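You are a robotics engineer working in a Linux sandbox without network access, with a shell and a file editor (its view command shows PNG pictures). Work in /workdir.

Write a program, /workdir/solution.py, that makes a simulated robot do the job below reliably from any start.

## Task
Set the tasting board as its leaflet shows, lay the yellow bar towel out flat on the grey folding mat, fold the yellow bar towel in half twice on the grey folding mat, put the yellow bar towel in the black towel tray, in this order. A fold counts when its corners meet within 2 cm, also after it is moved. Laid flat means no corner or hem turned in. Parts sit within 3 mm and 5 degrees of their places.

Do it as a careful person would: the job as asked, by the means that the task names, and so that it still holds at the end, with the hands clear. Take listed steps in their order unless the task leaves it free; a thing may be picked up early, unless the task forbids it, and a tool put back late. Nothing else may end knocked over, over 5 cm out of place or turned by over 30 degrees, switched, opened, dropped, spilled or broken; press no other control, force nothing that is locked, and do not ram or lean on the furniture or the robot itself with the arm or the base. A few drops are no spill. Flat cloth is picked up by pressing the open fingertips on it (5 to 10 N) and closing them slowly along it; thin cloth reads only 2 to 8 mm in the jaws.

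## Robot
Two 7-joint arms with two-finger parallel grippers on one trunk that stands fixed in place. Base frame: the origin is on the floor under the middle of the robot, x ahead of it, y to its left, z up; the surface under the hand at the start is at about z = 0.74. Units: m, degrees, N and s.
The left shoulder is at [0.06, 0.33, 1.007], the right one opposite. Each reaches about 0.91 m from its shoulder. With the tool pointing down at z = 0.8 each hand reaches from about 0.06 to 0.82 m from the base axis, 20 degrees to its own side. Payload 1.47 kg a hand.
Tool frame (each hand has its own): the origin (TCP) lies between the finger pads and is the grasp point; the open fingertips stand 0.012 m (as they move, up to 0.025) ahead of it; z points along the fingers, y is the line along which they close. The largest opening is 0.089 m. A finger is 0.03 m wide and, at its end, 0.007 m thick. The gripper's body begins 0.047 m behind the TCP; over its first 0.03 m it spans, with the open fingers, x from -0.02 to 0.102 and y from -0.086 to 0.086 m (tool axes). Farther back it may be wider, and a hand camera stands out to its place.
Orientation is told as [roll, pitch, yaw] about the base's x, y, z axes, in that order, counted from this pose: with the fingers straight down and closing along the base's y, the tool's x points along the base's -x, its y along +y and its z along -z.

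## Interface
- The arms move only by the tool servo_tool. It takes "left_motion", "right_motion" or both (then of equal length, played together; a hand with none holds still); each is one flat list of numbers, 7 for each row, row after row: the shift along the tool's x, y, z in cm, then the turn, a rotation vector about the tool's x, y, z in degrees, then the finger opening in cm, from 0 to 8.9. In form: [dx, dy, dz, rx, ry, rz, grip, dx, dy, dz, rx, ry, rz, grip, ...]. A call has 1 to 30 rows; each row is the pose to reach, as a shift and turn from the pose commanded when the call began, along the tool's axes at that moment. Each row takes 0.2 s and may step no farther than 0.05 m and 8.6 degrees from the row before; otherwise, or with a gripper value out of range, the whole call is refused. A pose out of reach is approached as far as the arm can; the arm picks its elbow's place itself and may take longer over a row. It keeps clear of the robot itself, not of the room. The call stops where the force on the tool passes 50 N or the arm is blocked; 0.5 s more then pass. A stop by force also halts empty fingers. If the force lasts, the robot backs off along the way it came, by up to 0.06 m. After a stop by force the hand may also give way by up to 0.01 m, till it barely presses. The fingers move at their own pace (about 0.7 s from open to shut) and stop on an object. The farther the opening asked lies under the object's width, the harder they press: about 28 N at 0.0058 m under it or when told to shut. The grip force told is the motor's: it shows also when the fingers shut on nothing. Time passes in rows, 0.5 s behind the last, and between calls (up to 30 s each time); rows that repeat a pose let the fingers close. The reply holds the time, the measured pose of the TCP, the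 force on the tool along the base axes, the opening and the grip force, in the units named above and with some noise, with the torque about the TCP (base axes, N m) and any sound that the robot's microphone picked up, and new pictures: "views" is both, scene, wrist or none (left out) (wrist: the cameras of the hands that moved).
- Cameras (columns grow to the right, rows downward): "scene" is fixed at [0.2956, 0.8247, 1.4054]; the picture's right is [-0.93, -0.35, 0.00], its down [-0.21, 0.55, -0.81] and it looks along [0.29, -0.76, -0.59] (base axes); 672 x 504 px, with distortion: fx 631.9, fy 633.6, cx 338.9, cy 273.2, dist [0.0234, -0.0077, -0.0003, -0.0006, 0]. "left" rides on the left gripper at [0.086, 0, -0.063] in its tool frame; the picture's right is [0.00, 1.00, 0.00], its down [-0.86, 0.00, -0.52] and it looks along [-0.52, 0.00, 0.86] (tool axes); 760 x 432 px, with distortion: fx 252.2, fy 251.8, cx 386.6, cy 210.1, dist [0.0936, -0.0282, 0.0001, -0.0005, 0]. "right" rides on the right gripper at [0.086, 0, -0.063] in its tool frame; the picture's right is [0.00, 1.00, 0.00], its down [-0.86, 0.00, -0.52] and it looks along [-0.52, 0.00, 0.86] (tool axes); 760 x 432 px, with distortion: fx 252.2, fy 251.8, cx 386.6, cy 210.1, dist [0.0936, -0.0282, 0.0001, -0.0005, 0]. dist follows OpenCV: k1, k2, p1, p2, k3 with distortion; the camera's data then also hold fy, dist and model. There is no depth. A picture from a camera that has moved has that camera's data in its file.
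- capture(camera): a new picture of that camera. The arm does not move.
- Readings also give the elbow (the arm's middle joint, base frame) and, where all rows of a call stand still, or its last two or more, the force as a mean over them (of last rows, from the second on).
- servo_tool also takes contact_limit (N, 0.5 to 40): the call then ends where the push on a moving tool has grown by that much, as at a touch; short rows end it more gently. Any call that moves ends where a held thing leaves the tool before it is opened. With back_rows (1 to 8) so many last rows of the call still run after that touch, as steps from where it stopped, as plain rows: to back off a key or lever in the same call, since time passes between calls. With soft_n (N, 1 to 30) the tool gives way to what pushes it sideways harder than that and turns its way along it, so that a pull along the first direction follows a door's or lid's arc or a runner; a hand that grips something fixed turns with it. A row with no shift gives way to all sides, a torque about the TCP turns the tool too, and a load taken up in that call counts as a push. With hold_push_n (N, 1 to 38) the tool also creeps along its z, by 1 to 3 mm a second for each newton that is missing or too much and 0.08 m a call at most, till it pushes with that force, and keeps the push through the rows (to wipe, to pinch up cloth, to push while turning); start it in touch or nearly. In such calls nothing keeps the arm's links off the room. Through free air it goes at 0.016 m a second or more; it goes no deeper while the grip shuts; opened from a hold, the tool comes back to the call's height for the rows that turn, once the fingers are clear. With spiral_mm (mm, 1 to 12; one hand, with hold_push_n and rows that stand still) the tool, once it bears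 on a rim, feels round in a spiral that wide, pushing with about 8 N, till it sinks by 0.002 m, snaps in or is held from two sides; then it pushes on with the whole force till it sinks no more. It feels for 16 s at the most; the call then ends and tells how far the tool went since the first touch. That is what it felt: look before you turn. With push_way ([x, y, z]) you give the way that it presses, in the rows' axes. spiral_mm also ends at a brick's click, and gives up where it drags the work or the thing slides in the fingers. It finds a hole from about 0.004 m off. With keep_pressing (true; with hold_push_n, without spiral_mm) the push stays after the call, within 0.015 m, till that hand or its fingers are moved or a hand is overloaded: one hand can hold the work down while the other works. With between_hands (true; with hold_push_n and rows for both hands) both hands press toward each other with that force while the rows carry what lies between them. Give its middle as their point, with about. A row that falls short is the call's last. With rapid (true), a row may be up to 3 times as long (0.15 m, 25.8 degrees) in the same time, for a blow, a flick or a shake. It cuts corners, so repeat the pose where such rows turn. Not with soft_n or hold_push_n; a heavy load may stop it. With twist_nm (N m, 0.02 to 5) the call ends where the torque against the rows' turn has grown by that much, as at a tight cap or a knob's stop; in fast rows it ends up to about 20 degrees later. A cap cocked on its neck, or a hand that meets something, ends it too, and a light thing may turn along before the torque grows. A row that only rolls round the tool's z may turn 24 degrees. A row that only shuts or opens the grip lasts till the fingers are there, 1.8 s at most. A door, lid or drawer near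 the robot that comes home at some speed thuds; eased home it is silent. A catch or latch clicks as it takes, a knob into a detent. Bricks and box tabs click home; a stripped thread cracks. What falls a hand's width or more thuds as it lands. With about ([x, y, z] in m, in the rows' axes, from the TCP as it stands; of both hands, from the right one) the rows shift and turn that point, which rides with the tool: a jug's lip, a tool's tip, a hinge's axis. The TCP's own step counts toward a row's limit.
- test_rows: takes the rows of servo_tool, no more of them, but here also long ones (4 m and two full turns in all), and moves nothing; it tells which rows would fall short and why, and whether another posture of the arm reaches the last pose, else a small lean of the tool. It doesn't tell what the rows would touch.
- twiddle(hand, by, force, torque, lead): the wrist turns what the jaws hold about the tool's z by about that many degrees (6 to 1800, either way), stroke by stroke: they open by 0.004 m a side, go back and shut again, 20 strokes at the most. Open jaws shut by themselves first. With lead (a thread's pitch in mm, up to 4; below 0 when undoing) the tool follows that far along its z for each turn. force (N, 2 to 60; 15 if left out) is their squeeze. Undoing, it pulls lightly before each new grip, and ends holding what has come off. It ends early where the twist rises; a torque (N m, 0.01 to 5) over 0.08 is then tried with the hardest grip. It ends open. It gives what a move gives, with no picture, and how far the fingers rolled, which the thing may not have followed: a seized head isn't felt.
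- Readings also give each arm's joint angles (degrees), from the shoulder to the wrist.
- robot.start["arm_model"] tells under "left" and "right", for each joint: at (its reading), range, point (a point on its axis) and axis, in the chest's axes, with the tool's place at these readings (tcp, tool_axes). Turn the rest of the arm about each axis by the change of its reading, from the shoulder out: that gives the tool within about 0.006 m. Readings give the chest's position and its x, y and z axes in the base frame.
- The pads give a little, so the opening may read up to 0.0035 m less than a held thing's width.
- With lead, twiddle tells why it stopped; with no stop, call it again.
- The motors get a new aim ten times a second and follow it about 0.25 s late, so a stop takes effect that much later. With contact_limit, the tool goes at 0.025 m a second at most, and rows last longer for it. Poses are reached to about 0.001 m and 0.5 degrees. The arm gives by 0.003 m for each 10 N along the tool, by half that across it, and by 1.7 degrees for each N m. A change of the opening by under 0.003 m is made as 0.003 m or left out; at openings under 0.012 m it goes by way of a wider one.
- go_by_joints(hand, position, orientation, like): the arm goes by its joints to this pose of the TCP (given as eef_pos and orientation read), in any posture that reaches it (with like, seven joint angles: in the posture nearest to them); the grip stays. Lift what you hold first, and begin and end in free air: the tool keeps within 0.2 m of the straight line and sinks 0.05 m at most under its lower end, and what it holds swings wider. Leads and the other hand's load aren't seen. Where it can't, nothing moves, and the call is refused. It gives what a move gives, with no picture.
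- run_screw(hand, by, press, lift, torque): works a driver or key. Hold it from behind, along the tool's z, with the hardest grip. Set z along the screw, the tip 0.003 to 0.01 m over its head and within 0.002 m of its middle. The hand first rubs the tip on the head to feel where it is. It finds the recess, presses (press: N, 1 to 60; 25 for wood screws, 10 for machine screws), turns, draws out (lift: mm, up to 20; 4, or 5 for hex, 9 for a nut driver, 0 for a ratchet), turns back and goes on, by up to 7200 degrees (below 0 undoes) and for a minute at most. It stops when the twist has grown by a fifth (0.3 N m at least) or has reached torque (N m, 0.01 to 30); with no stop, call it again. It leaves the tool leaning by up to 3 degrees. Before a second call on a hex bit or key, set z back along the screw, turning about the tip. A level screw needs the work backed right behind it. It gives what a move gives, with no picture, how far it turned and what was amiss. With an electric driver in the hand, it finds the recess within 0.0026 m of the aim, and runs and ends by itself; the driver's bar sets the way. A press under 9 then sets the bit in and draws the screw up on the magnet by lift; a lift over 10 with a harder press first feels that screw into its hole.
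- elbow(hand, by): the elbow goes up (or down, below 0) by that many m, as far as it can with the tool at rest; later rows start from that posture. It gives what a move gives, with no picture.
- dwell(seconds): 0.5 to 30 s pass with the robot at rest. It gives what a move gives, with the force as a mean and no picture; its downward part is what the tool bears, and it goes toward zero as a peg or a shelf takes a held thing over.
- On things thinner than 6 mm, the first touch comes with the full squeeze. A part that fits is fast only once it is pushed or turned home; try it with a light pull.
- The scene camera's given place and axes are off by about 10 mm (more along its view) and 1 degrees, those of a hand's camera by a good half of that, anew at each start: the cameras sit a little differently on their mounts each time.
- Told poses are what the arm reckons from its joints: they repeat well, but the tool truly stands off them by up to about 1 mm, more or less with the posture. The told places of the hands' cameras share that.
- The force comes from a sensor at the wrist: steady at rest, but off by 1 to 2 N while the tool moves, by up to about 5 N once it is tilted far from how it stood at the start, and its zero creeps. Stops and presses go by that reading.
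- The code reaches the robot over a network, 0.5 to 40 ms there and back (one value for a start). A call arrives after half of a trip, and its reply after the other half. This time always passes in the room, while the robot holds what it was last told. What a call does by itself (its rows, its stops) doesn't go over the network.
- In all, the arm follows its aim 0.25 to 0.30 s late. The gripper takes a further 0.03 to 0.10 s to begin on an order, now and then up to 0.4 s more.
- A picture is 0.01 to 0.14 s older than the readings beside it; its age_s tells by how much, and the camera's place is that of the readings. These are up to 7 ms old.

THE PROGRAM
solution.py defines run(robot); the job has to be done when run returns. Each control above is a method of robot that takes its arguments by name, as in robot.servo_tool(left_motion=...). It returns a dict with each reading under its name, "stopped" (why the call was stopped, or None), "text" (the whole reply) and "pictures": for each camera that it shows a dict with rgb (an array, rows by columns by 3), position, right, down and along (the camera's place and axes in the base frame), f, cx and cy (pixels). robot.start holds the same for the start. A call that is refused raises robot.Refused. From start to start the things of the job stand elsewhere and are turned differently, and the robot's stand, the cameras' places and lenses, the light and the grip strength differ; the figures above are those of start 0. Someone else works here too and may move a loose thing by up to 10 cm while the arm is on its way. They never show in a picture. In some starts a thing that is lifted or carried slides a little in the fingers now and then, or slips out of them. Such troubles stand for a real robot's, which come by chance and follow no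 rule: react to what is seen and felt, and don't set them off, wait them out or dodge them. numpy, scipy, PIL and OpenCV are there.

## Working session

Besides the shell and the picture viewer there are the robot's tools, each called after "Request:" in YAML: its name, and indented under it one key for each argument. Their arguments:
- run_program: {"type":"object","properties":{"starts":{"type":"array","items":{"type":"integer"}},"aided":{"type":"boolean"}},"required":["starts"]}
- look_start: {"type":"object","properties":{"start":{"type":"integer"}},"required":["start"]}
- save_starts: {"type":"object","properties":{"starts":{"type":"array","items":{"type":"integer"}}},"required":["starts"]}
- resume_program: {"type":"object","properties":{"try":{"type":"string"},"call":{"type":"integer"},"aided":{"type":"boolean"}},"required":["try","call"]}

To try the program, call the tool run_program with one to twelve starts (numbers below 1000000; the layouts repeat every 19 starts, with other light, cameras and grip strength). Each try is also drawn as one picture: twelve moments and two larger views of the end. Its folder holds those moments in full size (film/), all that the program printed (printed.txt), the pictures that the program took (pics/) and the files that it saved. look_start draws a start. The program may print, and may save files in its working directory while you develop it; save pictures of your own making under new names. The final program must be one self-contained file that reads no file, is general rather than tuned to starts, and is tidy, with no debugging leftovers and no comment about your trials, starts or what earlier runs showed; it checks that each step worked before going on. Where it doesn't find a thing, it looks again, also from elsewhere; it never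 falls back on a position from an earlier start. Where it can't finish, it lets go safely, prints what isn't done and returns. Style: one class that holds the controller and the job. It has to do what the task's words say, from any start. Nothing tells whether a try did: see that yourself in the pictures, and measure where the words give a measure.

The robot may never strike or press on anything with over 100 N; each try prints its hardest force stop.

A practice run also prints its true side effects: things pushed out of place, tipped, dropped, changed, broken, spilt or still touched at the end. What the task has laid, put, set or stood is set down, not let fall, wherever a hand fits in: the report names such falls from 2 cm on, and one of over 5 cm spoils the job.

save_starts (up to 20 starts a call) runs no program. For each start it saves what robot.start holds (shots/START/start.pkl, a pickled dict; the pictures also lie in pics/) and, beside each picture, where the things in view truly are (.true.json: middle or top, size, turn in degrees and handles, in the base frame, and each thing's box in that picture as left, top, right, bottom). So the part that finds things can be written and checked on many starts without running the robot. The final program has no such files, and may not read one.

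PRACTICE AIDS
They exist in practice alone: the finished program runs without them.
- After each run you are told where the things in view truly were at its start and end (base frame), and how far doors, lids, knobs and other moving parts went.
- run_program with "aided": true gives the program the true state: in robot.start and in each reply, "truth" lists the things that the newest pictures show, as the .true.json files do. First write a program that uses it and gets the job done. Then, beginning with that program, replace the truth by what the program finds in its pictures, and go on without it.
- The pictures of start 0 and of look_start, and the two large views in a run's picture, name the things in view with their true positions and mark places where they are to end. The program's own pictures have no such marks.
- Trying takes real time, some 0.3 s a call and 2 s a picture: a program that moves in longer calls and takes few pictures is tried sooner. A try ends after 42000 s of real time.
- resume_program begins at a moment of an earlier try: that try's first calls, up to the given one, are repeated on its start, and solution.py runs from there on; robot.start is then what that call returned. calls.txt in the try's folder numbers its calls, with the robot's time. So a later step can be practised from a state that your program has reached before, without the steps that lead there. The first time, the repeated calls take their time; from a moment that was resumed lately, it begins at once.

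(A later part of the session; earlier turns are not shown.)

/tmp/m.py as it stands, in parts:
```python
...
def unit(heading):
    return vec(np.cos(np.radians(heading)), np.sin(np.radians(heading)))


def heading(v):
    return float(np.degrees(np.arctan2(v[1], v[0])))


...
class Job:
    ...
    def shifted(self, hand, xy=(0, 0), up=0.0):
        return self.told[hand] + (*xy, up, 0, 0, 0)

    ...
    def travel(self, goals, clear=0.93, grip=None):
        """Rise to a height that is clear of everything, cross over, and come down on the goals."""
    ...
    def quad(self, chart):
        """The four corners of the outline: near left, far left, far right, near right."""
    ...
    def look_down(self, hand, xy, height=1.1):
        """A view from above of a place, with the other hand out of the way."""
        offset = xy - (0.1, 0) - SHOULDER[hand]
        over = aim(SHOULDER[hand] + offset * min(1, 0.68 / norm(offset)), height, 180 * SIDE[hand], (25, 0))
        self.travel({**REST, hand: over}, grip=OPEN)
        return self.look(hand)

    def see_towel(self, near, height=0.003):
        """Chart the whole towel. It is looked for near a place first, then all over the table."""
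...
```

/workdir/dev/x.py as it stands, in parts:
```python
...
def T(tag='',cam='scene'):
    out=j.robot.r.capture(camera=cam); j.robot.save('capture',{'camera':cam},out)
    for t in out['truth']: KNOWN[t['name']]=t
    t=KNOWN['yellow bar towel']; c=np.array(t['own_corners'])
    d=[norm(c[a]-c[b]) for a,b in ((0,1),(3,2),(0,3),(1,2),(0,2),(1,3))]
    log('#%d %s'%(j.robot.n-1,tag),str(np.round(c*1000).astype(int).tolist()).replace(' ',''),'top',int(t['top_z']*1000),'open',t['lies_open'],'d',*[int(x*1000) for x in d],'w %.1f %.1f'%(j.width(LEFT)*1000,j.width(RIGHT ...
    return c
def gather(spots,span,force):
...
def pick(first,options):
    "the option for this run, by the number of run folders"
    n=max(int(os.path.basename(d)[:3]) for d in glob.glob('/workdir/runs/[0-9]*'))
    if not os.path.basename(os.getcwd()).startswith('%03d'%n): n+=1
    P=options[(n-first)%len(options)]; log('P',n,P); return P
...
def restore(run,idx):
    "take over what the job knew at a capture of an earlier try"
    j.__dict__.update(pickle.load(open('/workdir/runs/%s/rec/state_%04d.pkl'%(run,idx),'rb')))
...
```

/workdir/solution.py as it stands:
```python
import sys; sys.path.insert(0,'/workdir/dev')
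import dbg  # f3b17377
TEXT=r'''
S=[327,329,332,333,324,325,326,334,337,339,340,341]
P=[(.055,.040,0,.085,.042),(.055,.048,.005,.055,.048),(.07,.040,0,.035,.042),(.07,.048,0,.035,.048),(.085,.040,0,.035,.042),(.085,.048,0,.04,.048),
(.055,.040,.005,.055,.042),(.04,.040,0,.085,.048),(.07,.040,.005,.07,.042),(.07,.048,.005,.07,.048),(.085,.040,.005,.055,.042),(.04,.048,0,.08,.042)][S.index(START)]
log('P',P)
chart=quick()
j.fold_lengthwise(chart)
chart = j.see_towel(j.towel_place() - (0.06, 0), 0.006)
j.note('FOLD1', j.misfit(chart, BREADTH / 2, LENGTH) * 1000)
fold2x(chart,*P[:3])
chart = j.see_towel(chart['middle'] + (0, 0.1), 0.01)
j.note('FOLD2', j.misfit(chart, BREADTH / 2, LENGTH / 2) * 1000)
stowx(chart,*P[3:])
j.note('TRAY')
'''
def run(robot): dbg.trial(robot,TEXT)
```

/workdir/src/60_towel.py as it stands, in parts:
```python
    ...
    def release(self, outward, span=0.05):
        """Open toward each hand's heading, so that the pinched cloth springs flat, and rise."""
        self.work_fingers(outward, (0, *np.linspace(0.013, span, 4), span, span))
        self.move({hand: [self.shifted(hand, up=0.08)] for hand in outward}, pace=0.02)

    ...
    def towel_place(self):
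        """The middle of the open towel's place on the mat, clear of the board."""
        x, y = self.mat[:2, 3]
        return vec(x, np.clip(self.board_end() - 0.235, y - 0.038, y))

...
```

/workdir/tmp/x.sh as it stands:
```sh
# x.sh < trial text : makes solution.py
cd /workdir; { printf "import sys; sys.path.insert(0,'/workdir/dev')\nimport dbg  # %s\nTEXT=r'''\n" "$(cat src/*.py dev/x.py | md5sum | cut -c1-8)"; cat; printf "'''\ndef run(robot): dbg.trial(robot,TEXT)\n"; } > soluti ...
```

Request:
run_program:
  starts: [327,329,332,333,324,325,326,334,337,339,340,341]
  aided: true

```text
start 327: the program ran to its end; ended at 327 s after 152 calls; force stops 0; side effects: none; picture: runs/049_start327/film.png
truly, at the start (base frame, m): tasting board middle [0.545, 0.254, 0.752], turned -91.0 degrees; orange tasting cup middle [0.428, 0.137, 0.766], turned 104.0 degrees; orange name sign middle [0.337, 0.277, 0.78], turned -70.0 degrees; green tasting cup middle [0.415, 0.376, 0.766], turned -69.0 degrees; green name sign middle [0.43, 0.064, 0.78], turned -18.0 degrees; purple tasting cup middle [0.448, 0.215, 0.766], turned 86.0 degrees; purple name sign middle [0.389, 0.293, 0.78], turned 67.0 degrees; cocoa shaker middle [0.351, 0.099, 0.769], turned -8.0 degrees; yellow bar towel middle [0.739, -0.107, 0.744], its own corners [[0.697, 0.081, 0.741], [0.761, -0.061, 0.743], [0.754, -0.193, 0.744], [0.694, 0.014, 0.742]], 44% lying open; grey folding mat top [0.47, -0.2, 0.74], turned 90.0 degrees; black towel tray inside top [0.72, 0.255, 0.744], turned 90.0 degrees; black towel tray middle [0.72, 0.255, 0.752], turned -90.0 degrees
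truly, at the end (base frame, m): tasting board middle [0.545, 0.254, 0.752], turned -91.0 degrees; orange tasting cup middle [0.428, 0.137, 0.766], turned 104.0 degrees; orange name sign middle [0.337, 0.277, 0.78], turned -70.0 degrees; green tasting cup middle [0.415, 0.376, 0.766], turned -69.0 degrees; green name sign middle [0.43, 0.064, 0.78], turned -18.0 degrees; purple tasting cup middle [0.448, 0.215, 0.766], turned 86.0 degrees; purple name sign middle [0.389, 0.293, 0.78], turned 67.0 degrees; cocoa shaker middle [0.351, 0.099, 0.769], turned -8.0 degrees; yellow bar towel middle [0.711, 0.238, 0.757], its own corners [[0.806, 0.213, 0.758], [0.757, 0.362, 0.752], [0.774, 0.34, 0.747], [0.673, 0.274, 0.745]], 27% lying open; grey folding mat top [0.47, -0.2, 0.74], turned 90.0 degrees; black towel tray inside top [0.72, 0.255, 0.744], turned 90.0 degrees; black towel tray middle [0.72, 0.255, 0.752], turned -90.0 degrees; orange t-shirt middle [0.46, -0.605, 0.749], its own corners (two of the hem, then the upper outer ends) [[0.488, -0.589, 0.748], [0.566, -0.511, 0.755], [0.54, -0.829, 0.741], [0.561, -0.538, 0.748]], the middle of its top edge [0.584, -0.574, 0.742], 46% lying open; leaflet middle [0.984, 0.2, 0.873], turned -90.0 degrees

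start 329: the program ran to its end; ended at 347 s after 163 calls; force stops 0; side effects: none; picture: runs/049_start329/film.png
truly, at the start (base frame, m): tasting board middle [0.515, 0.138, 0.752], turned -86.0 degrees; orange tasting cup middle [0.405, 0.16, 0.766], turned 90.0 degrees; orange name sign middle [0.317, 0.201, 0.78], turned 88.0 degrees; green tasting cup middle [0.399, 0.271, 0.766], turned 36.0 degrees; green name sign middle [0.315, 0.119, 0.78], turned -28.0 degrees; purple tasting cup middle [0.337, 0.366, 0.766], turned 32.0 degrees; purple name sign middle [0.382, 0.072, 0.78], turned 135.0 degrees; cocoa shaker middle [0.328, 0.055, 0.769], turned 174.0 degrees; yellow bar towel middle [0.711, -0.095, 0.744], its own corners [[0.67, 0.093, 0.741], [0.736, -0.049, 0.743], [0.727, -0.177, 0.743], [0.666, 0.026, 0.742]], 44% lying open; grey folding mat top [0.47, -0.2, 0.74], turned 90.0 degrees; black towel tray inside top [0.72, 0.255, 0.744], turned 90.0 degrees; black towel tray middle [0.72, 0.255, 0.752], turned -90.0 degrees
truly, at the end (base frame, m): tasting board middle [0.515, 0.138, 0.752], turned -86.0 degrees; orange tasting cup middle [0.405, 0.16, 0.766], turned 90.0 degrees; orange name sign middle [0.317, 0.201, 0.78], turned 88.0 degrees; green tasting cup middle [0.399, 0.271, 0.766], turned 36.0 degrees; green name sign middle [0.315, 0.119, 0.78], turned -28.0 degrees; purple tasting cup middle [0.337, 0.366, 0.766], turned 32.0 degrees; purple name sign middle [0.382, 0.072, 0.78], turned 135.0 degrees; cocoa shaker middle [0.328, 0.055, 0.769], turned 174.0 degrees; yellow bar towel middle [0.723, 0.261, 0.75], its own corners [[0.792, 0.346, 0.749], [0.778, 0.369, 0.745], [0.781, 0.356, 0.746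], [0.782, 0.354, 0.745]], 26% lying open; grey folding mat top [0.47, -0.2, 0.74], turned 90.0 degrees; black towel tray inside top [0.72, 0.255, 0.744], turned 90.0 degrees; black towel tray middle [0.72, 0.255, 0.752], turned -90.0 degrees; orange t-shirt middle [0.46, -0.605, 0.749], its own corners (two of the hem, then the upper outer ends) [[0.488, -0.59, 0.748], [0.566, -0.511, 0.755], [0.54, -0.83, 0.741], [0.561, -0.538, 0.748]], the middle of its top edge [0.584, -0.575, 0.742], 46% lying open; leaflet middle [0.984, 0.2, 0.873], turned -90.0 degrees

start 332: the program ran to its end; ended at 438 s after 210 calls; force stops 0; side effects: none; picture: runs/049_start332/film.png
truly, at the start (base frame, m): tasting board middle [0.518, 0.248, 0.752], turned -92.0 degrees; orange tasting cup middle [0.353, 0.201, 0.766], turned -138.0 degrees; orange name sign middle [0.346, 0.299, 0.78], turned -169.0 degrees; green tasting cup middle [0.313, 0.466, 0.766], turned -25.0 degrees; green name sign middle [0.413, 0.378, 0.78], turned 6.0 degrees; purple tasting cup middle [0.333, 0.363, 0.766], turned 90.0 degrees; purple name sign middle [0.431, 0.468, 0.78], turned -89.0 degrees; cocoa shaker middle [0.423, 0.198, 0.769], turned 157.0 degrees; yellow bar towel middle [0.701, -0.027, 0.744], its own corners [[0.671, 0.163, 0.741], [0.722, 0.019, 0.743], [0.711, -0.111, 0.744], [0.661, 0.096, 0.742]], 44% lying open; grey folding mat top [0.47, -0.1, 0.74], turned 90.0 degrees; black towel tray inside top [0.72, 0.355, 0.744], turned 90.0 degrees
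truly, at the end (base frame, m): tasting board middle [0.518, 0.248, 0.752], turned -92.0 degrees; orange tasting cup middle [0.353, 0.201, 0.766], turned -138.0 degrees; orange name sign middle [0.346, 0.299, 0.78], turned -169.0 degrees; green tasting cup middle [0.313, 0.466, 0.766], turned -25.0 degrees; green name sign middle [0.413, 0.378, 0.78], turned 6.0 degrees; purple tasting cup middle [0.333, 0.363, 0.766], turned 90.0 degrees; purple name sign middle [0.431, 0.468, 0.78], turned -89.0 degrees; cocoa shaker middle [0.423, 0.198, 0.769], turned 157.0 degrees; yellow bar towel middle [0.744, 0.32, 0.754], its own corners [[0.771, 0.451, 0.768], [0.74, 0.219, 0.768], [0.783, 0.442, 0.746], [0.775, 0.441, 0.75]], 29% lying open; grey folding mat top [0.47, -0.1, 0.74], turned 90.0 degrees; black towel tray inside top [0.72, 0.355, 0.744], turned 90.0 degrees; black towel tray middle [0.72, 0.355, 0.752], turned -90.0 degrees; orange t-shirt middle [0.46, -0.505, 0.749], its own corners (two of the hem, then the upper outer ends) [[0.488, -0.489, 0.748], [0.566, -0.411, 0.755], [0.54, -0.729, 0.741], [0.561, -0.438, 0.748]], the middle of its top edge [0.584, -0.474, 0.742], 46% lying open; leaflet middle [0.984, 0.3, 0.873], turned -90.0 degrees

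start 333: the program ran to its end; ended at 438 s after 208 calls; force stops 0; side effects: none; picture: runs/049_start333/film.png
truly, at the start (base frame, m): tasting board middle [0.486, 0.294, 0.752], turned -89.0 degrees; orange tasting cup middle [0.341, 0.262, 0.766], turned 4.0 degrees; orange name sign middle [0.287, 0.499, 0.78], turned -151.0 degrees; green tasting cup middle [0.387, 0.455, 0.766], turned 87.0 degrees; green name sign middle [0.279, 0.342, 0.78], turned -30.0 degrees; purple tasting cup middle [0.381, 0.349, 0.766], turned 175.0 degrees; purple name sign middle [0.312, 0.405, 0.78], turned -96.0 degrees; cocoa shaker middle [0.355, 0.18, 0.769], turned -150.0 degrees; yellow bar towel middle [0.679, -0.006, 0.745], its own corners [[0.632, 0.18, 0.741], [0.7, 0.043, 0.743], [0.699, -0.085, 0.743], [0.629, 0.113, 0.742]], 43% lying open; grey folding mat top [0.42, -0.1, 0.74], turned 90.0 degrees; black towel tray inside top [0.67, 0.355, 0.744], turned 90.0 degrees; black towel tray middle [0.67, 0.355, 0.752], turned -90.0 degrees
truly, at the end (base frame, m): tasting board middle [0.486, 0.294, 0.752], turned -89.0 degrees; orange tasting cup middle [0.341, 0.262, 0.766], turned 4.0 degrees; orange name sign middle [0.287, 0.499, 0.78], turned -151.0 degrees; green tasting cup middle [0.387, 0.455, 0.766], turned 87.0 degrees; green name sign middle [0.279, 0.342, 0.78], turned -30.0 degrees; purple tasting cup middle [0.381, 0.349, 0.766], turned 175.0 degrees; purple name sign middle [0.312, 0.405, 0.78], turned -96.0 degrees; cocoa shaker middle [0.355, 0.18, 0.769], turned -150.0 degrees; yellow bar towel middle [0.68, 0.338, 0.753], its own corners [[0.738, 0.458, 0.748], [0.742, 0.432, 0.762], [0.756, 0.269, 0.751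], [0.721, 0.44, 0.746]], 28% lying open; grey folding mat top [0.42, -0.1, 0.74], turned 90.0 degrees; black towel tray inside top [0.67, 0.355, 0.744], turned 90.0 degrees; black towel tray middle [0.67, 0.355, 0.752], turned -90.0 degrees; orange t-shirt middle [0.41, -0.505, 0.749], its own corners (two of the hem, then the upper outer ends) [[0.438, -0.489, 0.748], [0.516, -0.411, 0.755], [0.49, -0.729, 0.741], [0.511, -0.438, 0.748]], the middle of its top edge [0.534, -0.474, 0.742], 46% lying open; leaflet middle [0.94, 0.3, 0.873], turned -91.0 degrees

start 324: the program ran to its end; ended at 350 s after 162 calls; force stops 0; side effects: none; picture: runs/049_start324/film.png
truly, at the start (base frame, m): tasting board middle [0.486, 0.126, 0.752], turned -95.0 degrees; orange tasting cup middle [0.372, 0.125, 0.766], turned 72.0 degrees; orange name sign middle [0.267, 0.203, 0.78], turned -82.0 degrees; green tasting cup middle [0.36, 0.414, 0.766], turned -180.0 degrees; green name sign middle [0.285, 0.272, 0.78], turned -74.0 degrees; purple tasting cup middle [0.36, 0.227, 0.766], turned 176.0 degrees; purple name sign middle [0.366, 0.337, 0.78], turned 46.0 degrees; cocoa shaker middle [0.277, 0.091, 0.769], turned 9.0 degrees; yellow bar towel middle [0.683, -0.099, 0.744], its own corners [[0.646, 0.089, 0.741], [0.708, -0.055, 0.743], [0.695, -0.186, 0.744], [0.64, 0.023, 0.742]], 44% lying open; grey folding mat top [0.42, -0.2, 0.74], turned 90.0 degrees; black towel tray inside top [0.67, 0.255, 0.744], turned 90.0 degrees; black towel tray middle [0.67, 0.255, 0.752], turned -90.0 degrees
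truly, at the end (base frame, m): tasting board middle [0.486, 0.126, 0.752], turned -95.0 degrees; orange tasting cup middle [0.372, 0.125, 0.766], turned 72.0 degrees; orange name sign middle [0.267, 0.203, 0.78], turned -82.0 degrees; green tasting cup middle [0.36, 0.414, 0.766], turned -180.0 degrees; green name sign middle [0.285, 0.272, 0.78], turned -74.0 degrees; purple tasting cup middle [0.36, 0.227, 0.766], turned 176.0 degrees; purple name sign middle [0.366, 0.337, 0.78], turned 46.0 degrees; cocoa shaker middle [0.277, 0.091, 0.769], turned 9.0 degrees; yellow bar towel middle [0.679, 0.255, 0.75], its own corners [[0.73, 0.359, 0.76], [0.731, 0.347, 0.748], [0.72, 0.348, 0.759], [0.726, 0.34, 0.745]], 26% lying open; grey folding mat top [0.42, -0.2, 0.74], turned 90.0 degrees; black towel tray inside top [0.67, 0.255, 0.744], turned 90.0 degrees; black towel tray middle [0.67, 0.255, 0.752], turned -90.0 degrees; orange t-shirt middle [0.41, -0.605, 0.749], its own corners (two of the hem, then the upper outer ends) [[0.438, -0.589, 0.748], [0.516, -0.511, 0.755], [0.49, -0.829, 0.741], [0.511, -0.538, 0.748]], the middle of its top edge [0.534, -0.574, 0.742], 46% lying open; leaflet middle [0.924, 0.201, 0.873], turned -89.0 degrees

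start 325: the program ran to its end; ended at 322 s after 148 calls; force stops 0; side effects: none; picture: runs/049_start325/film.png
truly, at the start (base frame, m): tasting board middle [0.488, 0.146, 0.752], turned -96.0 degrees; orange tasting cup middle [0.368, 0.069, 0.766], turned -131.0 degrees; orange name sign middle [0.263, 0.222, 0.78], turned -123.0 degrees; green tasting cup middle [0.342, 0.333, 0.766], turned 78.0 degrees; green name sign middle [0.269, 0.316, 0.78], turned -75.0 degrees; purple tasting cup middle [0.342, 0.199, 0.766], turned -59.0 degrees; purple name sign middle [0.36, 0.393, 0.78], turned 179.0 degrees; cocoa shaker middle [0.28, 0.079, 0.769], turned 144.0 degrees; yellow bar towel middle [0.654, -0.14, 0.744], its own corners [[0.624, 0.05, 0.741], [0.678, -0.093, 0.743], [0.664, -0.226, 0.744], [0.616, -0.016, 0.742]], 44% lying open; grey folding mat top [0.42, -0.2, 0.74], turned 90.0 degrees; black towel tray inside top [0.67, 0.255, 0.744], turned 90.0 degrees; black towel tray middle [0.67, 0.255, 0.752], turned -90.0 degrees
truly, at the end (base frame, m): tasting board middle [0.488, 0.146, 0.752], turned -96.0 degrees; orange tasting cup middle [0.368, 0.069, 0.766], turned -131.0 degrees; orange name sign middle [0.263, 0.222, 0.78], turned -123.0 degrees; green tasting cup middle [0.342, 0.333, 0.766], turned 78.0 degrees; green name sign middle [0.269, 0.316, 0.78], turned -75.0 degrees; purple tasting cup middle [0.342, 0.199, 0.766], turned -59.0 degrees; purple name sign middle [0.36, 0.393, 0.78], turned 179.0 degrees; cocoa shaker middle [0.28, 0.079, 0.769], turned 144.0 degrees; yellow bar towel middle [0.677, 0.251, 0.75], its own corners [[0.737, 0.329, 0.759], [0.725, 0.352, 0.756], [0.726, 0.354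, 0.755], [0.73, 0.351, 0.746]], 26% lying open; grey folding mat top [0.42, -0.2, 0.74], turned 90.0 degrees; black towel tray inside top [0.67, 0.255, 0.744], turned 90.0 degrees; black towel tray middle [0.67, 0.255, 0.752], turned -90.0 degrees; orange t-shirt middle [0.41, -0.605, 0.749], its own corners (two of the hem, then the upper outer ends) [[0.438, -0.589, 0.748], [0.516, -0.511, 0.755], [0.49, -0.829, 0.741], [0.511, -0.538, 0.748]], the middle of its top edge [0.534, -0.574, 0.742], 46% lying open; leaflet middle [0.93, 0.199, 0.873], turned -88.0 degrees

start 326: the program ran to its end; ended at 339 s after 154 calls; force stops 0; side effects: none; picture: runs/049_start326/film.png
truly, at the start (base frame, m): tasting board middle [0.471, 0.235, 0.752], turned -89.0 degrees; orange tasting cup middle [0.348, 0.096, 0.766], turned -114.0 degrees; orange name sign middle [0.29, 0.218, 0.78], turned -66.0 degrees; green name sign middle [0.263, 0.101, 0.78], turned -81.0 degrees; purple tasting cup middle [0.363, 0.274, 0.766], turned 71.0 degrees; purple name sign middle [0.356, 0.208, 0.78], turned -173.0 degrees; cocoa shaker middle [0.347, 0.162, 0.769], turned -97.0 degrees; yellow bar towel middle [0.669, -0.117, 0.744], its own corners [[0.645, 0.074, 0.741], [0.698, -0.072, 0.743], [0.678, -0.202, 0.743], [0.635, 0.007, 0.742]], 43% lying open; grey folding mat top [0.42, -0.2, 0.74], turned 90.0 degrees; black towel tray inside top [0.67, 0.255, 0.744], turned 90.0 degrees; black towel tray middle [0.67, 0.255, 0.752], turned -90.0 degrees; leaflet middle [0.934, 0.2, 0.873], turned -90.0 degrees; valve rod middle [0.6, 0.7, 0.781], turned -90.0 degrees
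truly, at the end (base frame, m): tasting board middle [0.471, 0.235, 0.752], turned -89.0 degrees; orange tasting cup middle [0.348, 0.096, 0.766], turned -114.0 degrees; orange name sign middle [0.29, 0.218, 0.78], turned -66.0 degrees; green tasting cup middle [0.356, 0.356, 0.766], turned -153.0 degrees; green name sign middle [0.263, 0.101, 0.78], turned -81.0 degrees; purple tasting cup middle [0.363, 0.274, 0.766], turned 71.0 degrees; purple name sign middle [0.356, 0.208, 0.78], turned -173.0 degrees; cocoa shaker middle [0.347, 0.162, 0.769], turned -97.0 degrees; yellow bar towel middle [0.674, 0.252, 0.75], its own corners [[0.732, 0.337, 0.777], [0.733, 0.35, 0.755], [0.733, 0.35, 0.746], [0.733, 0.349, 0.745]], 26% lying open; grey folding mat top [0.42, -0.2, 0.74], turned 90.0 degrees; black towel tray inside top [0.67, 0.255, 0.744], turned 90.0 degrees; black towel tray middle [0.67, 0.255, 0.752], turned -90.0 degrees; orange t-shirt middle [0.41, -0.605, 0.749], its own corners (two of the hem, then the upper outer ends) [[0.438, -0.589, 0.748], [0.516, -0.511, 0.755], [0.49, -0.829, 0.741], [0.511, -0.538, 0.748]], the middle of its top edge [0.534, -0.574, 0.742], 46% lying open; leaflet middle [0.934, 0.2, 0.873], turned -90.0 degrees

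start 334: the program ran to its end; ended at 330 s after 156 calls; force stops 0; side effects: none; picture: runs/049_start334/film.png
truly, at the start (base frame, m): tasting board middle [0.471, 0.188, 0.752], turned 88.0 degrees; orange tasting cup middle [0.364, 0.15, 0.766], turned 101.0 degrees; orange name sign middle [0.449, 0.388, 0.78], turned -35.0 degrees; green tasting cup middle [0.309, 0.344, 0.766], turned -4.0 degrees; green name sign middle [0.372, 0.064, 0.78], turned 63.0 degrees; purple tasting cup middle [0.343, 0.27, 0.766], turned 88.0 degrees; purple name sign middle [0.296, 0.179, 0.78], turned 118.0 degrees; cocoa shaker middle [0.313, 0.058, 0.769], turned -15.0 degrees; yellow bar towel middle [0.706, -0.1, 0.744], its own corners [[0.659, 0.087, 0.741], [0.73, -0.05, 0.743], [0.726, -0.181, 0.743], [0.657, 0.02, 0.742]], 44% lying open; grey folding mat top [0.42, -0.2, 0.74], turned 90.0 degrees; black towel tray inside top [0.67, 0.255, 0.744], turned 90.0 degrees; black towel tray middle [0.67, 0.255, 0.752], turned -90.0 degrees
truly, at the end (base frame, m): tasting board middle [0.471, 0.188, 0.752], turned 88.0 degrees; orange tasting cup middle [0.364, 0.15, 0.766], turned 101.0 degrees; orange name sign middle [0.449, 0.388, 0.78], turned -35.0 degrees; green tasting cup middle [0.309, 0.344, 0.766], turned -4.0 degrees; green name sign middle [0.372, 0.064, 0.78], turned 63.0 degrees; purple tasting cup middle [0.343, 0.27, 0.766], turned 88.0 degrees; purple name sign middle [0.296, 0.179, 0.78], turned 118.0 degrees; cocoa shaker middle [0.313, 0.058, 0.769], turned -15.0 degrees; yellow bar towel middle [0.664, 0.239, 0.753], its own corners [[0.732, 0.326, 0.768], [0.723, 0.344, 0.754], [0.716, 0.351, 0.745], [0.613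, 0.204, 0.745]], 25% lying open; grey folding mat top [0.42, -0.2, 0.74], turned 90.0 degrees; black towel tray inside top [0.67, 0.255, 0.744], turned 90.0 degrees; black towel tray middle [0.67, 0.255, 0.752], turned -90.0 degrees; orange t-shirt middle [0.41, -0.605, 0.749], its own corners (two of the hem, then the upper outer ends) [[0.438, -0.59, 0.748], [0.516, -0.511, 0.755], [0.49, -0.83, 0.741], [0.511, -0.538, 0.748]], the middle of its top edge [0.534, -0.575, 0.742], 46% lying open; leaflet middle [0.934, 0.2, 0.873], turned -90.0 degrees

start 337: the program ran to its end; ended at 321 s after 153 calls; force stops 0; side effects: none; picture: runs/049_start337/film.png
truly, at the start (base frame, m): tasting board middle [0.489, 0.162, 0.752], turned -85.0 degrees; orange tasting cup middle [0.283, 0.397, 0.766], turned -84.0 degrees; orange name sign middle [0.321, 0.263, 0.78], turned 1.0 degrees; green tasting cup middle [0.29, 0.081, 0.766], turned 174.0 degrees; green name sign middle [0.362, 0.133, 0.78], turned 158.0 degrees; purple tasting cup middle [0.359, 0.21, 0.766], turned 85.0 degrees; purple name sign middle [0.273, 0.32, 0.78], turned -104.0 degrees; cocoa shaker middle [0.353, 0.076, 0.769], turned -56.0 degrees; yellow bar towel middle [0.676, -0.088, 0.744], its own corners [[0.638, 0.101, 0.741], [0.703, -0.044, 0.743], [0.692, -0.173, 0.743], [0.632, 0.033, 0.742]], 44% lying open; grey folding mat top [0.42, -0.2, 0.74], turned 90.0 degrees; black towel tray inside top [0.67, 0.255, 0.744], turned 90.0 degrees; black towel tray middle [0.67, 0.255, 0.752], turned -90.0 degrees
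truly, at the end (base frame, m): tasting board middle [0.489, 0.162, 0.752], turned -85.0 degrees; orange tasting cup middle [0.283, 0.397, 0.766], turned -84.0 degrees; orange name sign middle [0.321, 0.263, 0.78], turned 1.0 degrees; green tasting cup middle [0.29, 0.081, 0.766], turned 174.0 degrees; green name sign middle [0.362, 0.133, 0.78], turned 158.0 degrees; purple tasting cup middle [0.359, 0.21, 0.766], turned 85.0 degrees; purple name sign middle [0.273, 0.32, 0.78], turned -104.0 degrees; cocoa shaker middle [0.353, 0.076, 0.769], turned -56.0 degrees; yellow bar towel middle [0.664, 0.241, 0.755], its own corners [[0.727, 0.352, 0.757], [0.723, 0.346, 0.745], [0.685, 0.339, 0.745], [0.677, 0.21, 0.757]], 26% lying open; grey folding mat top [0.42, -0.2, 0.74], turned 90.0 degrees; black towel tray inside top [0.674, 0.257, 0.744], turned 89.0 degrees; black towel tray middle [0.674, 0.257, 0.752], turned -91.0 degrees; orange t-shirt middle [0.41, -0.605, 0.749], its own corners (two of the hem, then the upper outer ends) [[0.438, -0.589, 0.748], [0.516, -0.511, 0.755], [0.49, -0.829, 0.741], [0.511, -0.538, 0.748]], the middle of its top edge [0.534, -0.574, 0.742], 46% lying open; leaflet middle [0.935, 0.198, 0.873], turned -91.0 degrees

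start 339: the program ran to its end; ended at 302 s after 150 calls; force stops 0; side effects: none; picture: runs/049_start339/film.png
truly, at the start (base frame, m): tasting board middle [0.489, 0.273, 0.752], turned 92.0 degrees; orange tasting cup middle [0.264, 0.115, 0.766], turned -138.0 degrees; orange name sign middle [0.507, 0.086, 0.78], turned 172.0 degrees; green tasting cup middle [0.373, 0.264, 0.766], turned 33.0 degrees; green name sign middle [0.357, 0.387, 0.78], turned -99.0 degrees; purple tasting cup middle [0.281, 0.226, 0.766], turned -60.0 degrees; purple name sign middle [0.292, 0.314, 0.78], turned -128.0 degrees; cocoa shaker middle [0.372, 0.192, 0.769], turned 0.0 degrees; yellow bar towel middle [0.667, -0.129, 0.744], its own corners [[0.613, 0.055, 0.741], [0.685, -0.08, 0.743], [0.687, -0.212, 0.743], [0.612, -0.012, 0.742]], 44% lying open; grey folding mat top [0.42, -0.2, 0.74], turned 90.0 degrees; black towel tray inside top [0.67, 0.255, 0.744], turned 90.0 degrees; black towel tray middle [0.67, 0.255, 0.752], turned -90.0 degrees
truly, at the end (base frame, m): tasting board middle [0.489, 0.273, 0.752], turned 92.0 degrees; orange tasting cup middle [0.264, 0.115, 0.766], turned -138.0 degrees; orange name sign middle [0.507, 0.086, 0.78], turned 172.0 degrees; green tasting cup middle [0.373, 0.264, 0.766], turned 33.0 degrees; green name sign middle [0.357, 0.387, 0.78], turned -99.0 degrees; purple tasting cup middle [0.281, 0.226, 0.766], turned -60.0 degrees; purple name sign middle [0.292, 0.314, 0.78], turned -128.0 degrees; cocoa shaker middle [0.372, 0.192, 0.769], turned 0.0 degrees; yellow bar towel middle [0.355, -0.215, 0.749], its own corners [[0.249, -0.051, 0.745], [0.499, -0.132, 0.751], [0.491, -0.287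, 0.741], [0.332, -0.169, 0.741]], 48% lying open; grey folding mat top [0.42, -0.2, 0.74], turned 90.0 degrees; black towel tray inside top [0.67, 0.255, 0.744], turned 90.0 degrees; black towel tray middle [0.67, 0.255, 0.752], turned -90.0 degrees; short post middle [0.525, 0.725, 0.779], turned 90.0 degrees
EXC RuntimeError('cannot find the towel')

start 340: the program ran to its end; ended at 343 s after 159 calls; force stops 0; side effects: none; picture: runs/049_start340/film.png
truly, at the start (base frame, m): tasting board middle [0.494, 0.201, 0.752], turned -89.0 degrees; orange tasting cup middle [0.373, 0.084, 0.766], turned 74.0 degrees; orange name sign middle [0.268, 0.414, 0.78], turned 145.0 degrees; green tasting cup middle [0.394, 0.315, 0.766], turned 169.0 degrees; green name sign middle [0.389, 0.175, 0.78], turned 34.0 degrees; purple tasting cup middle [0.263, 0.284, 0.766], turned -74.0 degrees; purple name sign middle [0.354, 0.251, 0.78], turned 23.0 degrees; cocoa shaker middle [0.277, 0.12, 0.769], turned 57.0 degrees; yellow bar towel middle [0.683, -0.092, 0.744], its own corners [[0.646, 0.097, 0.741], [0.71, -0.046, 0.743], [0.698, -0.177, 0.743], [0.64, 0.03, 0.742]], 43% lying open; grey folding mat top [0.42, -0.2, 0.74], turned 90.0 degrees; black towel tray inside top [0.67, 0.255, 0.744], turned 90.0 degrees; black towel tray middle [0.67, 0.255, 0.752], turned -90.0 degrees
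truly, at the end (base frame, m): tasting board middle [0.494, 0.201, 0.752], turned -89.0 degrees; orange tasting cup middle [0.373, 0.084, 0.766], turned 74.0 degrees; orange name sign middle [0.268, 0.414, 0.78], turned 145.0 degrees; green tasting cup middle [0.394, 0.315, 0.766], turned 169.0 degrees; green name sign middle [0.389, 0.175, 0.78], turned 34.0 degrees; purple tasting cup middle [0.263, 0.284, 0.766], turned -74.0 degrees; purple name sign middle [0.354, 0.251, 0.78], turned 23.0 degrees; cocoa shaker middle [0.277, 0.12, 0.769], turned 57.0 degrees; yellow bar towel middle [0.665, 0.245, 0.754], its own corners [[0.729, 0.347, 0.76], [0.73, 0.346, 0.751], [0.732, 0.347, 0.745], [0.692, 0.24, 0.753]], 25% lying open; grey folding mat top [0.42, -0.2, 0.74], turned 90.0 degrees; black towel tray inside top [0.67, 0.255, 0.744], turned 90.0 degrees; black towel tray middle [0.67, 0.255, 0.752], turned -90.0 degrees; orange t-shirt middle [0.41, -0.605, 0.749], its own corners (two of the hem, then the upper outer ends) [[0.438, -0.589, 0.748], [0.516, -0.511, 0.755], [0.49, -0.829, 0.741], [0.511, -0.538, 0.748]], the middle of its top edge [0.534, -0.574, 0.742], 46% lying open; leaflet middle [0.934, 0.2, 0.873], turned -90.0 degrees

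start 341: the program ran to its end; ended at 333 s after 163 calls; force stops 0; side effects: none; picture: runs/049_start341/film.png
truly, at the start (base frame, m): tasting board middle [0.48, 0.326, 0.752], turned -89.0 degrees; orange tasting cup middle [0.321, 0.278, 0.766], turned 113.0 degrees; orange name sign middle [0.318, 0.172, 0.78], turned 100.0 degrees; green tasting cup middle [0.348, 0.491, 0.766], turned 31.0 degrees; green name sign middle [0.394, 0.157, 0.78], turned -171.0 degrees; purple tasting cup middle [0.337, 0.372, 0.766], turned 72.0 degrees; purple name sign middle [0.261, 0.387, 0.78], turned -74.0 degrees; cocoa shaker middle [0.266, 0.211, 0.769], turned -77.0 degrees; yellow bar towel middle [0.675, -0.029, 0.744], its own corners [[0.636, 0.159, 0.741], [0.7, 0.02, 0.743], [0.691, -0.111, 0.743], [0.63, 0.092, 0.742]], 43% lying open; grey folding mat top [0.42, -0.1, 0.74], turned 90.0 degrees; black towel tray inside top [0.67, 0.355, 0.744], turned 90.0 degrees; black towel tray middle [0.67, 0.355, 0.752], turned -90.0 degrees
truly, at the end (base frame, m): tasting board middle [0.48, 0.326, 0.752], turned -89.0 degrees; orange tasting cup middle [0.321, 0.278, 0.766], turned 113.0 degrees; orange name sign middle [0.318, 0.172, 0.78], turned 100.0 degrees; green tasting cup middle [0.348, 0.491, 0.766], turned 31.0 degrees; green name sign middle [0.394, 0.157, 0.78], turned -171.0 degrees; purple tasting cup middle [0.337, 0.372, 0.766], turned 72.0 degrees; purple name sign middle [0.261, 0.387, 0.78], turned -74.0 degrees; cocoa shaker middle [0.266, 0.211, 0.769], turned -77.0 degrees; yellow bar towel middle [0.629, 0.255, 0.751], its own corners [[0.653, 0.094, 0.741], [0.633, 0.049, 0.749], [0.731, 0.433, 0.748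], [0.727, 0.433, 0.745]], 47% lying open; grey folding mat top [0.42, -0.1, 0.74], turned 90.0 degrees; black towel tray inside top [0.67, 0.355, 0.744], turned 90.0 degrees; black towel tray middle [0.67, 0.355, 0.752], turned -90.0 degrees; orange t-shirt middle [0.41, -0.505, 0.749], its own corners (two of the hem, then the upper outer ends) [[0.438, -0.49, 0.748], [0.516, -0.411, 0.755], [0.49, -0.73, 0.741], [0.511, -0.438, 0.748]], the middle of its top edge [0.534, -0.475, 0.742], 46% lying open; leaflet middle [0.937, 0.3, 0.873], turned -88.0 degrees
```

```bash
cd /workdir; for s in 327 329 332 333 324 325 326 334 337 339 340 341; do echo "== $s"; awk '/^P /{print} /FOLD1/{f=1; print prev} f{ if ($0 !~ /look/ && $0 !~ /end \[/) print; else if ($0 ~ /look/) l=$0; if ($0 ~ /FOLD2/) print l} {prev=$0}' runs/049_start$s/log.txt | cut -c1-170 | sed 's/open [0-9.]* //; s/top //' ; done
```

```text
== 327
P (0.055, 0.04, 0, 0.085, 0.042)
#120 look right [[474,-416,744],[478,-413,753],[476,-7,752],[477,-5,742]] 758 d 10 10 411 406 409 408
  t264 FOLD1 [-3.708 -0.667 -0.173  5.5    3.601]
  t276 gather [5.9]
#128 pinched2 [[476,-379,746],[479,-376,753],[477,-12,752],[478,-10,742]] 773 d 8 10 369 364 367 366 w 88.3 5.9
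  t292 FOLD2 [ -3.098 -15.915 -13.02   -6.641  11.431]
#136 look right [[473,-45,779],[475,-14,775],[478,-8,752],[478,-7,741]] 798 d 31 11 53 23 46 34
  t307 gather [3.7]
#144 pinched3 [[472,-49,777],[445,-17,785],[468,-21,767],[476,-12,745]] 785 d 42 25 49 29 29 50 w 3.7 88.7
#147 hang3 [[809,63,858],[753,86,1008],[771,87,982],[674,146,845]] 1008 d 161 177 159 31 131 190 w 3.1 88.7
  t327 TRAY
== 329
P (0.055, 0.048, 0.005, 0.055, 0.048)
#129 look right [[473,-444,742],[478,-438,752],[477,-34,749],[475,-31,750]] 757 d 12 3 413 404 410 407
  t284 FOLD1 [-4.407 -0.765 -1.225  9.497  4.682]
  t296 gather [6.7]
#137 pinched2 [[459,-422,741],[443,-423,755],[479,-43,749],[478,-40,750]] 779 d 21 3 382 381 379 384 w 88.3 6.7
  t311 FOLD2 [-1.388 -7.378  4.382 -6.283  3.639]
#145 look right [[489,-40,745],[478,-21,741],[478,-40,743],[480,-36,742]] 772 d 22 4 10 19 11 15
  t327 gather [6.7]
#153 pinched3 [[493,-71,771],[474,-53,752],[478,-64,752],[476,-62,749]] 806 d 32 4 29 11 25 9 w 6.7 89.0
#154 !! ['left hand out of reach, approached as far as the arm can: row 11 (row 11: joint 1 at its end (1 is at the shoulder); short by 0.01 m and 0.0 degrees)']
#155 !! ['left hand out of reach, approached as far as the arm can: row 2 (row 2: joint 1 at its end (1 is at the shoulder); short by 0.01 m and 0.0 degrees)']
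#156 !! ['left hand out of reach, approached as far as the arm can: row 8 (row 8: joint 1 at its end (1 is at the shoulder); short by 0.007 m and 0.0 degrees)']
#157 hang3 [[605,-51,1005],[590,-36,982],[593,-46,983],[591,-45,980]] 1028 d 31 3 29 10 25 9 w 6.4 89.0
  t347 TRAY
== 332
P (0.07, 0.04, 0, 0.035, 0.042)
#178 look right [[475,-333,745],[475,-325,741],[474,86,741],[480,78,749]] 756 d 8 12 411 411 419 403
  t375 FOLD1 [ 0.664  2.87  -4.254 13.765  4.256]
  t387 gather [10.7]
#186 pinched2 [[470,-318,773],[460,-320,741],[474,81,741],[479,73,749]] 777 d 33 12 391 401 400 393 w 88.7 10.7
  t403 FOLD2 [-0.334 17.47   2.482 11.988 10.441]
#194 look right [[481,73,749],[474,-83,747],[474,83,741],[480,75,744]] 767 d 156 10 5 166 14 158
  t418 gather [10.7]
#202 pinched3 [[476,47,775],[474,-84,747],[472,59,746],[476,46,752]] 775 d 133 14 23 143 31 130 w 10.7 88.4
#205 hang3 [[777,179,997],[790,162,762],[779,191,969],[782,177,974]] 997 d 235 15 23 209 30 212 w 10.7 88.4
  t438 TRAY
== 333
P (0.07, 0.048, 0, 0.035, 0.048)
#176 look right [[424,-313,753],[423,-307,748],[423,103,741],[429,95,750]] 756 d 7 13 408 410 416 402
  t374 FOLD1 [ 0.254  2.048 -3.972 11.829  3.873]
  t386 gather [4.0]
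#184 pinched2 [[411,-294,756],[410,-291,755],[422,97,741],[428,89,750]] 775 d 3 13 383 388 391 380 w 88.9 4.0
  t402 FOLD2 [ 7.521  6.297  0.473 -4.709  1.436]
#192 look right [[426,92,765],[430,63,764],[416,88,741],[423,82,745]] 774 d 29 10 22 36 26 27
  t417 gather [4.0]
#200 pinched3 [[432,41,788],[432,39,774],[420,79,741],[415,44,755]] 788 d 14 38 37 53 61 25 w 4.0 88.9
#203 hang3 [[736,173,999],[736,170,984],[748,169,791],[719,177,967]] 1000 d 15 178 36 193 208 25 w 4.0 88.9
  t438 TRAY
== 324
P (0.085, 0.04, 0, 0.035, 0.042)
#130 look right [[425,-451,743],[431,-443,753],[424,-40,752],[423,-39,741]] 758 d 14 11 412 403 411 404
  t286 FOLD1 [-2.396 -2.12   1.667  7.5    2.856]
  t298 gather [4.8]
#138 pinched2 [[409,-441,742],[418,-442,753],[424,-44,752],[423,-42,741]] 764 d 14 11 399 398 397 400 w 88.8 4.8
  t313 FOLD2 [ 4.361 -4.203  4.718 -4.199  2.608]
#146 look right [[425,-33,753],[432,-31,741],[425,-40,747],[424,-39,741]] 769 d 14 6 13 12 9 11
  t329 gather [3.9]
#154 pinched3 [[432,-74,781],[430,-71,754],[414,-73,766],[423,-68,743]] 783 d 27 25 39 20 23 13 w 3.9 88.8
#157 hang3 [[729,75,998],[731,76,972],[713,76,982],[725,78,960]] 998 d 26 25 38 20 22 13 w 3.9 88.8
  t350 TRAY
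== 325
P (0.085, 0.048, 0, 0.04, 0.048)
#115 look right [[421,-437,743],[428,-432,752],[425,-27,755],[425,-25,749]] 758 d 12 6 412 405 410 407
  t258 FOLD1 [-1.203 -0.367 -1.638 10.167  2.907]
  t270 gather [9.7]
#123 pinched2 [[405,-431,741],[402,-424,757],[425,-35,755],[426,-34,748]] 771 d 17 7 397 389 396 390 w 88.4 9.7
  t286 FOLD2 [-1.23  -2.973  2.865  3.991  3.975]
#131 look right [[439,-59,749],[434,-27,748],[432,-29,747],[432,-28,743]] 776 d 32 4 32 3 30 5
  t301 gather [6.4]
#139 pinched3 [[435,-75,764],[422,-70,785],[428,-71,760],[427,-65,757]] 786 d 25 6 14 25 9 28 w 6.4 88.9
#140 !! ['left hand out of reach, approached as far as the arm can: row 21 (row 21: joint 1 at its end (1 is at the shoulder); short by 0.016 m and 0.0 degrees)']
#141 !! ['left hand out of reach, approached as far as the arm can: row 2 (row 2: joint 1 at its end (1 is at the shoulder); short by 0.005 m and 0.0 degrees)']
#143 hang3 [[736,74,976],[720,80,996],[728,78,971],[727,83,968]] 996 d 26 5 15 26 10 29 w 6.4 88.9
  t322 TRAY
== 326
P (0.055, 0.04, 0.005, 0.055, 0.042)
#122 look right [[422,-413,743],[428,-409,752],[424,-4,752],[426,-1,746]] 758 d 11 7 412 405 409 408
  t276 FOLD1 [-1.719  2.94   0.906  9.495  3.196]
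  t287 gather [6.0]
#130 pinched2 [[418,-385,746],[404,-379,778],[425,-8,752],[427,-5,746]] 778 d 35 7 380 372 377 376 w 88.8 6.0
  t303 FOLD2 [-4.548 -6.3    4.339 -0.123  3.524]
#138 look right [[417,-28,774],[415,-5,751],[424,-7,744],[424,-5,741]] 774 d 32 3 40 11 37 13
  t318 gather [6.4]
#146 pinched3 [[420,-60,780],[424,-31,775],[422,-27,753],[420,-26,746]] 780 d 29 7 48 22 42 29 w 6.4 88.8
#149 hang3 [[730,63,994],[734,87,990],[729,92,971],[729,92,965]] 994 d 24 6 41 20 37 25 w 6.4 88.8
  t339 TRAY
== 334
P (0.04, 0.04, 0, 0.085, 0.048)
#124 look right [[423,-414,743],[428,-411,750],[424,-6,752],[425,-4,742]] 758 d 9 10 410 405 408 407
  t268 FOLD1 [-2.377 -0.652 -0.239  8.663  2.855]
  t280 gather [9.6]
#132 pinched2 [[421,-386,747],[410,-375,778],[425,-10,752],[425,-8,742]] 778 d 34 10 378 366 376 369 w 88.8 9.6
  t295 FOLD2 [-4.715 -8.315  3.999  7.273  3.895]
#140 look right [[432,-36,764],[422,-14,756],[426,-10,748],[426,-8,741]] 766 d 25 7 36 9 31 16
  t310 gather [4.8]
#148 pinched3 [[430,-67,752],[422,-26,775],[410,-17,762],[412,-12,755]] 781 d 47 8 57 19 54 26 w 4.8 88.8
#151 hang3 [[722,44,948],[728,65,978],[664,122,957],[586,106,821]] 990 d 37 157 196 88 97 215 w 4.8 88.8
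  t330 TRAY
== 337
P (0.07, 0.04, 0.005, 0.07, 0.042)
#121 look right [[421,-420,743],[429,-416,750],[427,-8,749],[427,-8,741]] 759 d 11 8 412 408 412 408
  t258 FOLD1 [-3.078  1.367  0.555  9.5    3.694]
  t270 gather [6.8]
#129 pinched2 [[409,-404,742],[416,-399,770],[427,-12,749],[427,-12,741]] 773 d 29 8 392 387 392 388 w 88.9 6.8
  t286 FOLD2 [-2.339 -4.491  2.861  3.848  3.024]
#137 look right [[425,-19,767],[431,-9,749],[430,-11,744],[431,-11,741]] 767 d 21 3 27 5 24 8
  t301 gather [4.4]
#145 pinched3 [[427,-47,782],[425,-36,782],[418,-29,764],[427,-20,742]] 782 d 11 25 48 20 27 43 w 4.4 88.4
#146 !! ['left hand out of reach, approached as far as the arm can: row 26 (row 26: joint 1 at its end (1 is at the shoulder); short by 0.008 m and 1.0 degrees)']
#148 hang3 [[728,77,995],[705,110,984],[682,107,967],[660,73,806]] 996 d 41 166 200 28 61 187 w 4.4 88.4
  t321 TRAY
== 339
P (0.07, 0.048, 0.005, 0.07, 0.048)
== 340
P (0.085, 0.04, 0.005, 0.055, 0.042)
#127 look right [[419,-415,743],[430,-409,750],[424,-4,753],[425,-3,747]] 758 d 14 6 412 405 411 406
  t280 FOLD1 [-3.683 -1.141 -1.49  11.5    4.717]
  t292 gather [11.2]
#135 pinched2 [[410,-405,748],[413,-401,772],[423,-9,753],[425,-7,747]] 772 d 24 6 398 392 396 394 w 88.8 11.2
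  t308 FOLD2 [-8.031 -0.691  4.901  3.163  3.657]
#143 look right [[419,-6,760],[425,3,749],[428,-3,744],[429,-2,741]] 768 d 15 3 21 8 18 10
  t323 gather [4.0]
#151 pinched3 [[419,-28,775],[413,-21,759],[412,-12,754],[426,-8,742]] 784 d 18 18 39 10 27 25 w 4.0 88.8
#154 hang3 [[725,80,992],[716,91,980],[718,101,976],[686,115,812]] 1000 d 18 167 187 10 27 172 w 4.0 88.8
  t343 TRAY
== 341
P (0.04, 0.048, 0, 0.08, 0.042)
#131 look right [[421,-317,743],[428,-311,750],[426,95,751],[426,97,744]] 758 d 11 7 414 406 412 408
  t270 FOLD1 [-2.008 -1.068 -1.238 13.495  4.268]
  t282 gather [8.8]
#139 pinched2 [[424,-280,741],[416,-271,775],[428,87,751],[428,88,744]] 775 d 36 7 368 359 367 360 w 88.7 8.8
  t298 FOLD2 [-4.575 -6.164  1.7    4.744  5.563]
#147 look right [[434,27,754],[425,83,751],[431,88,749],[430,89,741]] 779 d 56 8 63 8 61 12
  t313 gather [6.8]
#155 pinched3 [[435,24,754],[418,74,759],[421,86,747],[419,86,746]] 772 d 53 2 64 17 63 17 w 6.8 88.4
#158 hang3 [[569,36,741],[526,7,749],[716,201,952],[714,200,950]] 984 d 52 3 302 339 305 336 w 4.4 88.4
  t333 TRAY
```

```bash
cd /workdir; for f in $(grep -l "hang2" runs/*/log.txt); do echo "== $f"; grep -h "^P \|gather\|hang2\|laid2\|fold2\|fold1\|creased" $f | cut -c1-170 | tail -7; done | head -90; for r in runs/045* runs/046*; do echo == $r; grep -v "look\|end \[" $r/log.txt | cut -c1-170; done
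```

```text
== runs/007_start4/log.txt
TOWEL hang2 [[0.658, -0.282, 0.905], [0.722, -0.288, 1.155], [0.674, -0.342, 0.8], [0.682, -0.235, 0.741]] top 1.166 open 0.15 sides [0.258 0.362 0.122 0.172] diag [0.122
== runs/007_start5/log.txt
TOWEL hang2 [[0.605, -0.015, 1.158], [0.623, -0.239, 1.154], [0.621, -0.233, 0.791], [0.599, 0.031, 0.816]] top 1.167 open 0.16 sides [0.225 0.363 0.266 0.345] diag [0.42
== runs/037_start273/log.txt
P 37 (0,)
  gather {'left': np.float64(1.0), 'right': np.float64(1.1)} {'left': 2.5, 'right': 2.8}
#14 fold1 [[372,-360,743],[379,-355,751],[373,49,752],[375,52,746]] top 759 open 0.52 d 11 7 412 404 409 407 w 30.4 30.1
  gather {'right': np.float64(1.8)} {'right': 9.9}
#21 hang2 [[306,-354,741],[389,-369,785],[399,-328,777],[306,-313,741]] top 984 open 0.12 d 95 100 40 42 103 109 w 30.4 9.9
#23 laid2 [[285,-249,747],[406,-193,752],[429,-180,741],[271,-198,741]] top 776 open 0.31 d 133 159 53 28 159 135 w 30.4 9.9
#27 fold2 [[285,-249,747],[406,-194,752],[429,-180,741],[271,-198,741]] top 775 open 0.32 d 133 159 53 29 159 135 w 30.4 34.7
== runs/038_start273/log.txt
  gather {'left': np.float64(1.0), 'right': np.float64(1.0)} {'left': 2.8, 'right': 2.8}
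#14 fold1 [[373,-361,743],[379,-356,751],[373,49,753],[376,52,747]] top 758 open 0.51 d 11 7 413 405 410 408 w 29.5 30.1
#28 creased [[368,-353,743],[374,-346,751],[354,51,752],[357,55,747]] top 756 open 0.51 d 12 7 408 397 404 401 w 21.7 22.0
  gather {'right': np.float64(2.0)} {'right': 9.3}
#35 hang2 [[327,-348,741],[392,-371,775],[420,-342,780],[316,-265,741]] top 981 open 0.1 d 76 135 83 40 101 134 w 21.7 9.3
#37 laid2 [[331,-249,741],[398,-197,747],[419,-189,741],[304,-184,751]] top 773 open 0.29 d 85 115 71 23 106 94 w 21.7 9.3
#41 fold2 [[331,-251,741],[399,-197,744],[419,-189,741],[304,-185,750]] top 778 open 0.31 d 86 115 71 21 107 95 w 21.7 35.3
== runs/045_start310
  t541 gather [6.1]
#9 pinched [[484,-25,746],[478,-12,741],[480,-30,743],[480,-26,742]] top 783 open 0.21 d 15 4 5 18 7 14 w 6.1 88.7
#12 hang [[799,457,841],[771,427,812],[781,427,823],[771,426,812]] top 1008 open 0.07 d 50 14 50 14 39 1 w 5.4 88.7
#14 laid [[796,317,747],[779,336,745],[786,324,748],[773,333,751]] top 792 open 0.22 d 25 16 28 14 12 9 w 6.1 88.7
== runs/046_start313
  t485 gather [9.7]
#9 pinched [[482,52,770],[480,93,747],[478,81,743],[477,82,741]] top 782 open 0.22 d 47 2 42 12 39 12 w 9.7 88.8
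#12 hang [[801,549,844],[789,535,819],[783,533,819],[774,533,804]] top 1008 open 0.07 d 31 17 50 6 34 21 w 4.8 88.8
#14 laid [[786,417,766],[779,438,749],[770,436,746],[765,420,745]] top 791 open 0.23 d 27 16 29 9 31 23 w 4.8 88.8
```

```bash
cd /workdir; sed -n '119,122p' runs/049_start327/calls.txt | cut -c1-150; cat >> dev/x.py <<'E'
def strip():
    "the folded towel's outline corners by the right camera"
    chart=j.see_towel(j.towel_place()-(0.06,0),0.006); q=j.quad(chart)
    log('quad',[np.round(c['tip']*1000) for c in q]); return chart,q
def midfold(q,inset=.008,span=.056,force=6,lean=0,cam=LEFT,sg=1):
    way=heading(q[0]['tip']-q[3]['tip']); u=unit(way); n=unit(way-90)
    M=(q[0]['tip']+q[3]['tip'])/2+inset*n; yaw=way-270
    j.travel({RIGHT:aim(M,.86,yaw),LEFT:aim((M[0]+.25,M[1]+.27),.92,225,25*unit(225))},grip=span)
    j.gather({RIGHT:(M,yaw)},span,force)
    T('pinched',cam)
    j.go(RIGHT,j.shifted(RIGHT,up=.07),pace=.015,rest=2); T('tent',cam)
    j.go(RIGHT,j.shifted(RIGHT,up=.16),pace=.015,rest=3); T('hang',cam)
    return M,u,n,yaw
E
sh tmp/x.sh <<'E'
restore('049_start327',120)
P=pick(50,[(.008,.056,6),(.0,.07,4),(.015,.089,3)])
chart,q=strip()
M,u,n,yaw=midfold(q,*P)
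h=.205-P[1]/2
st=lambda a,up:aim(M+a*u,.766+up,yaw)
j.go(RIGHT,st(.19,h+.045),pace=.02,rest=3)
j.go(RIGHT,st(.18,h+.035),st(.03,h-.02),st(-.11,.035),st(-.14,.008),pace=.02,rest=1)
T('laid',LEFT)
j.release({RIGHT:None},.035)
j.look_down(RIGHT,M+.07*n)
T('fold2',RIGHT)
E
```

```text
119 264.0 s servo_tool
120 264.0 s capture
121 265.1 s servo_tool
122 268.2 s servo_tool
```

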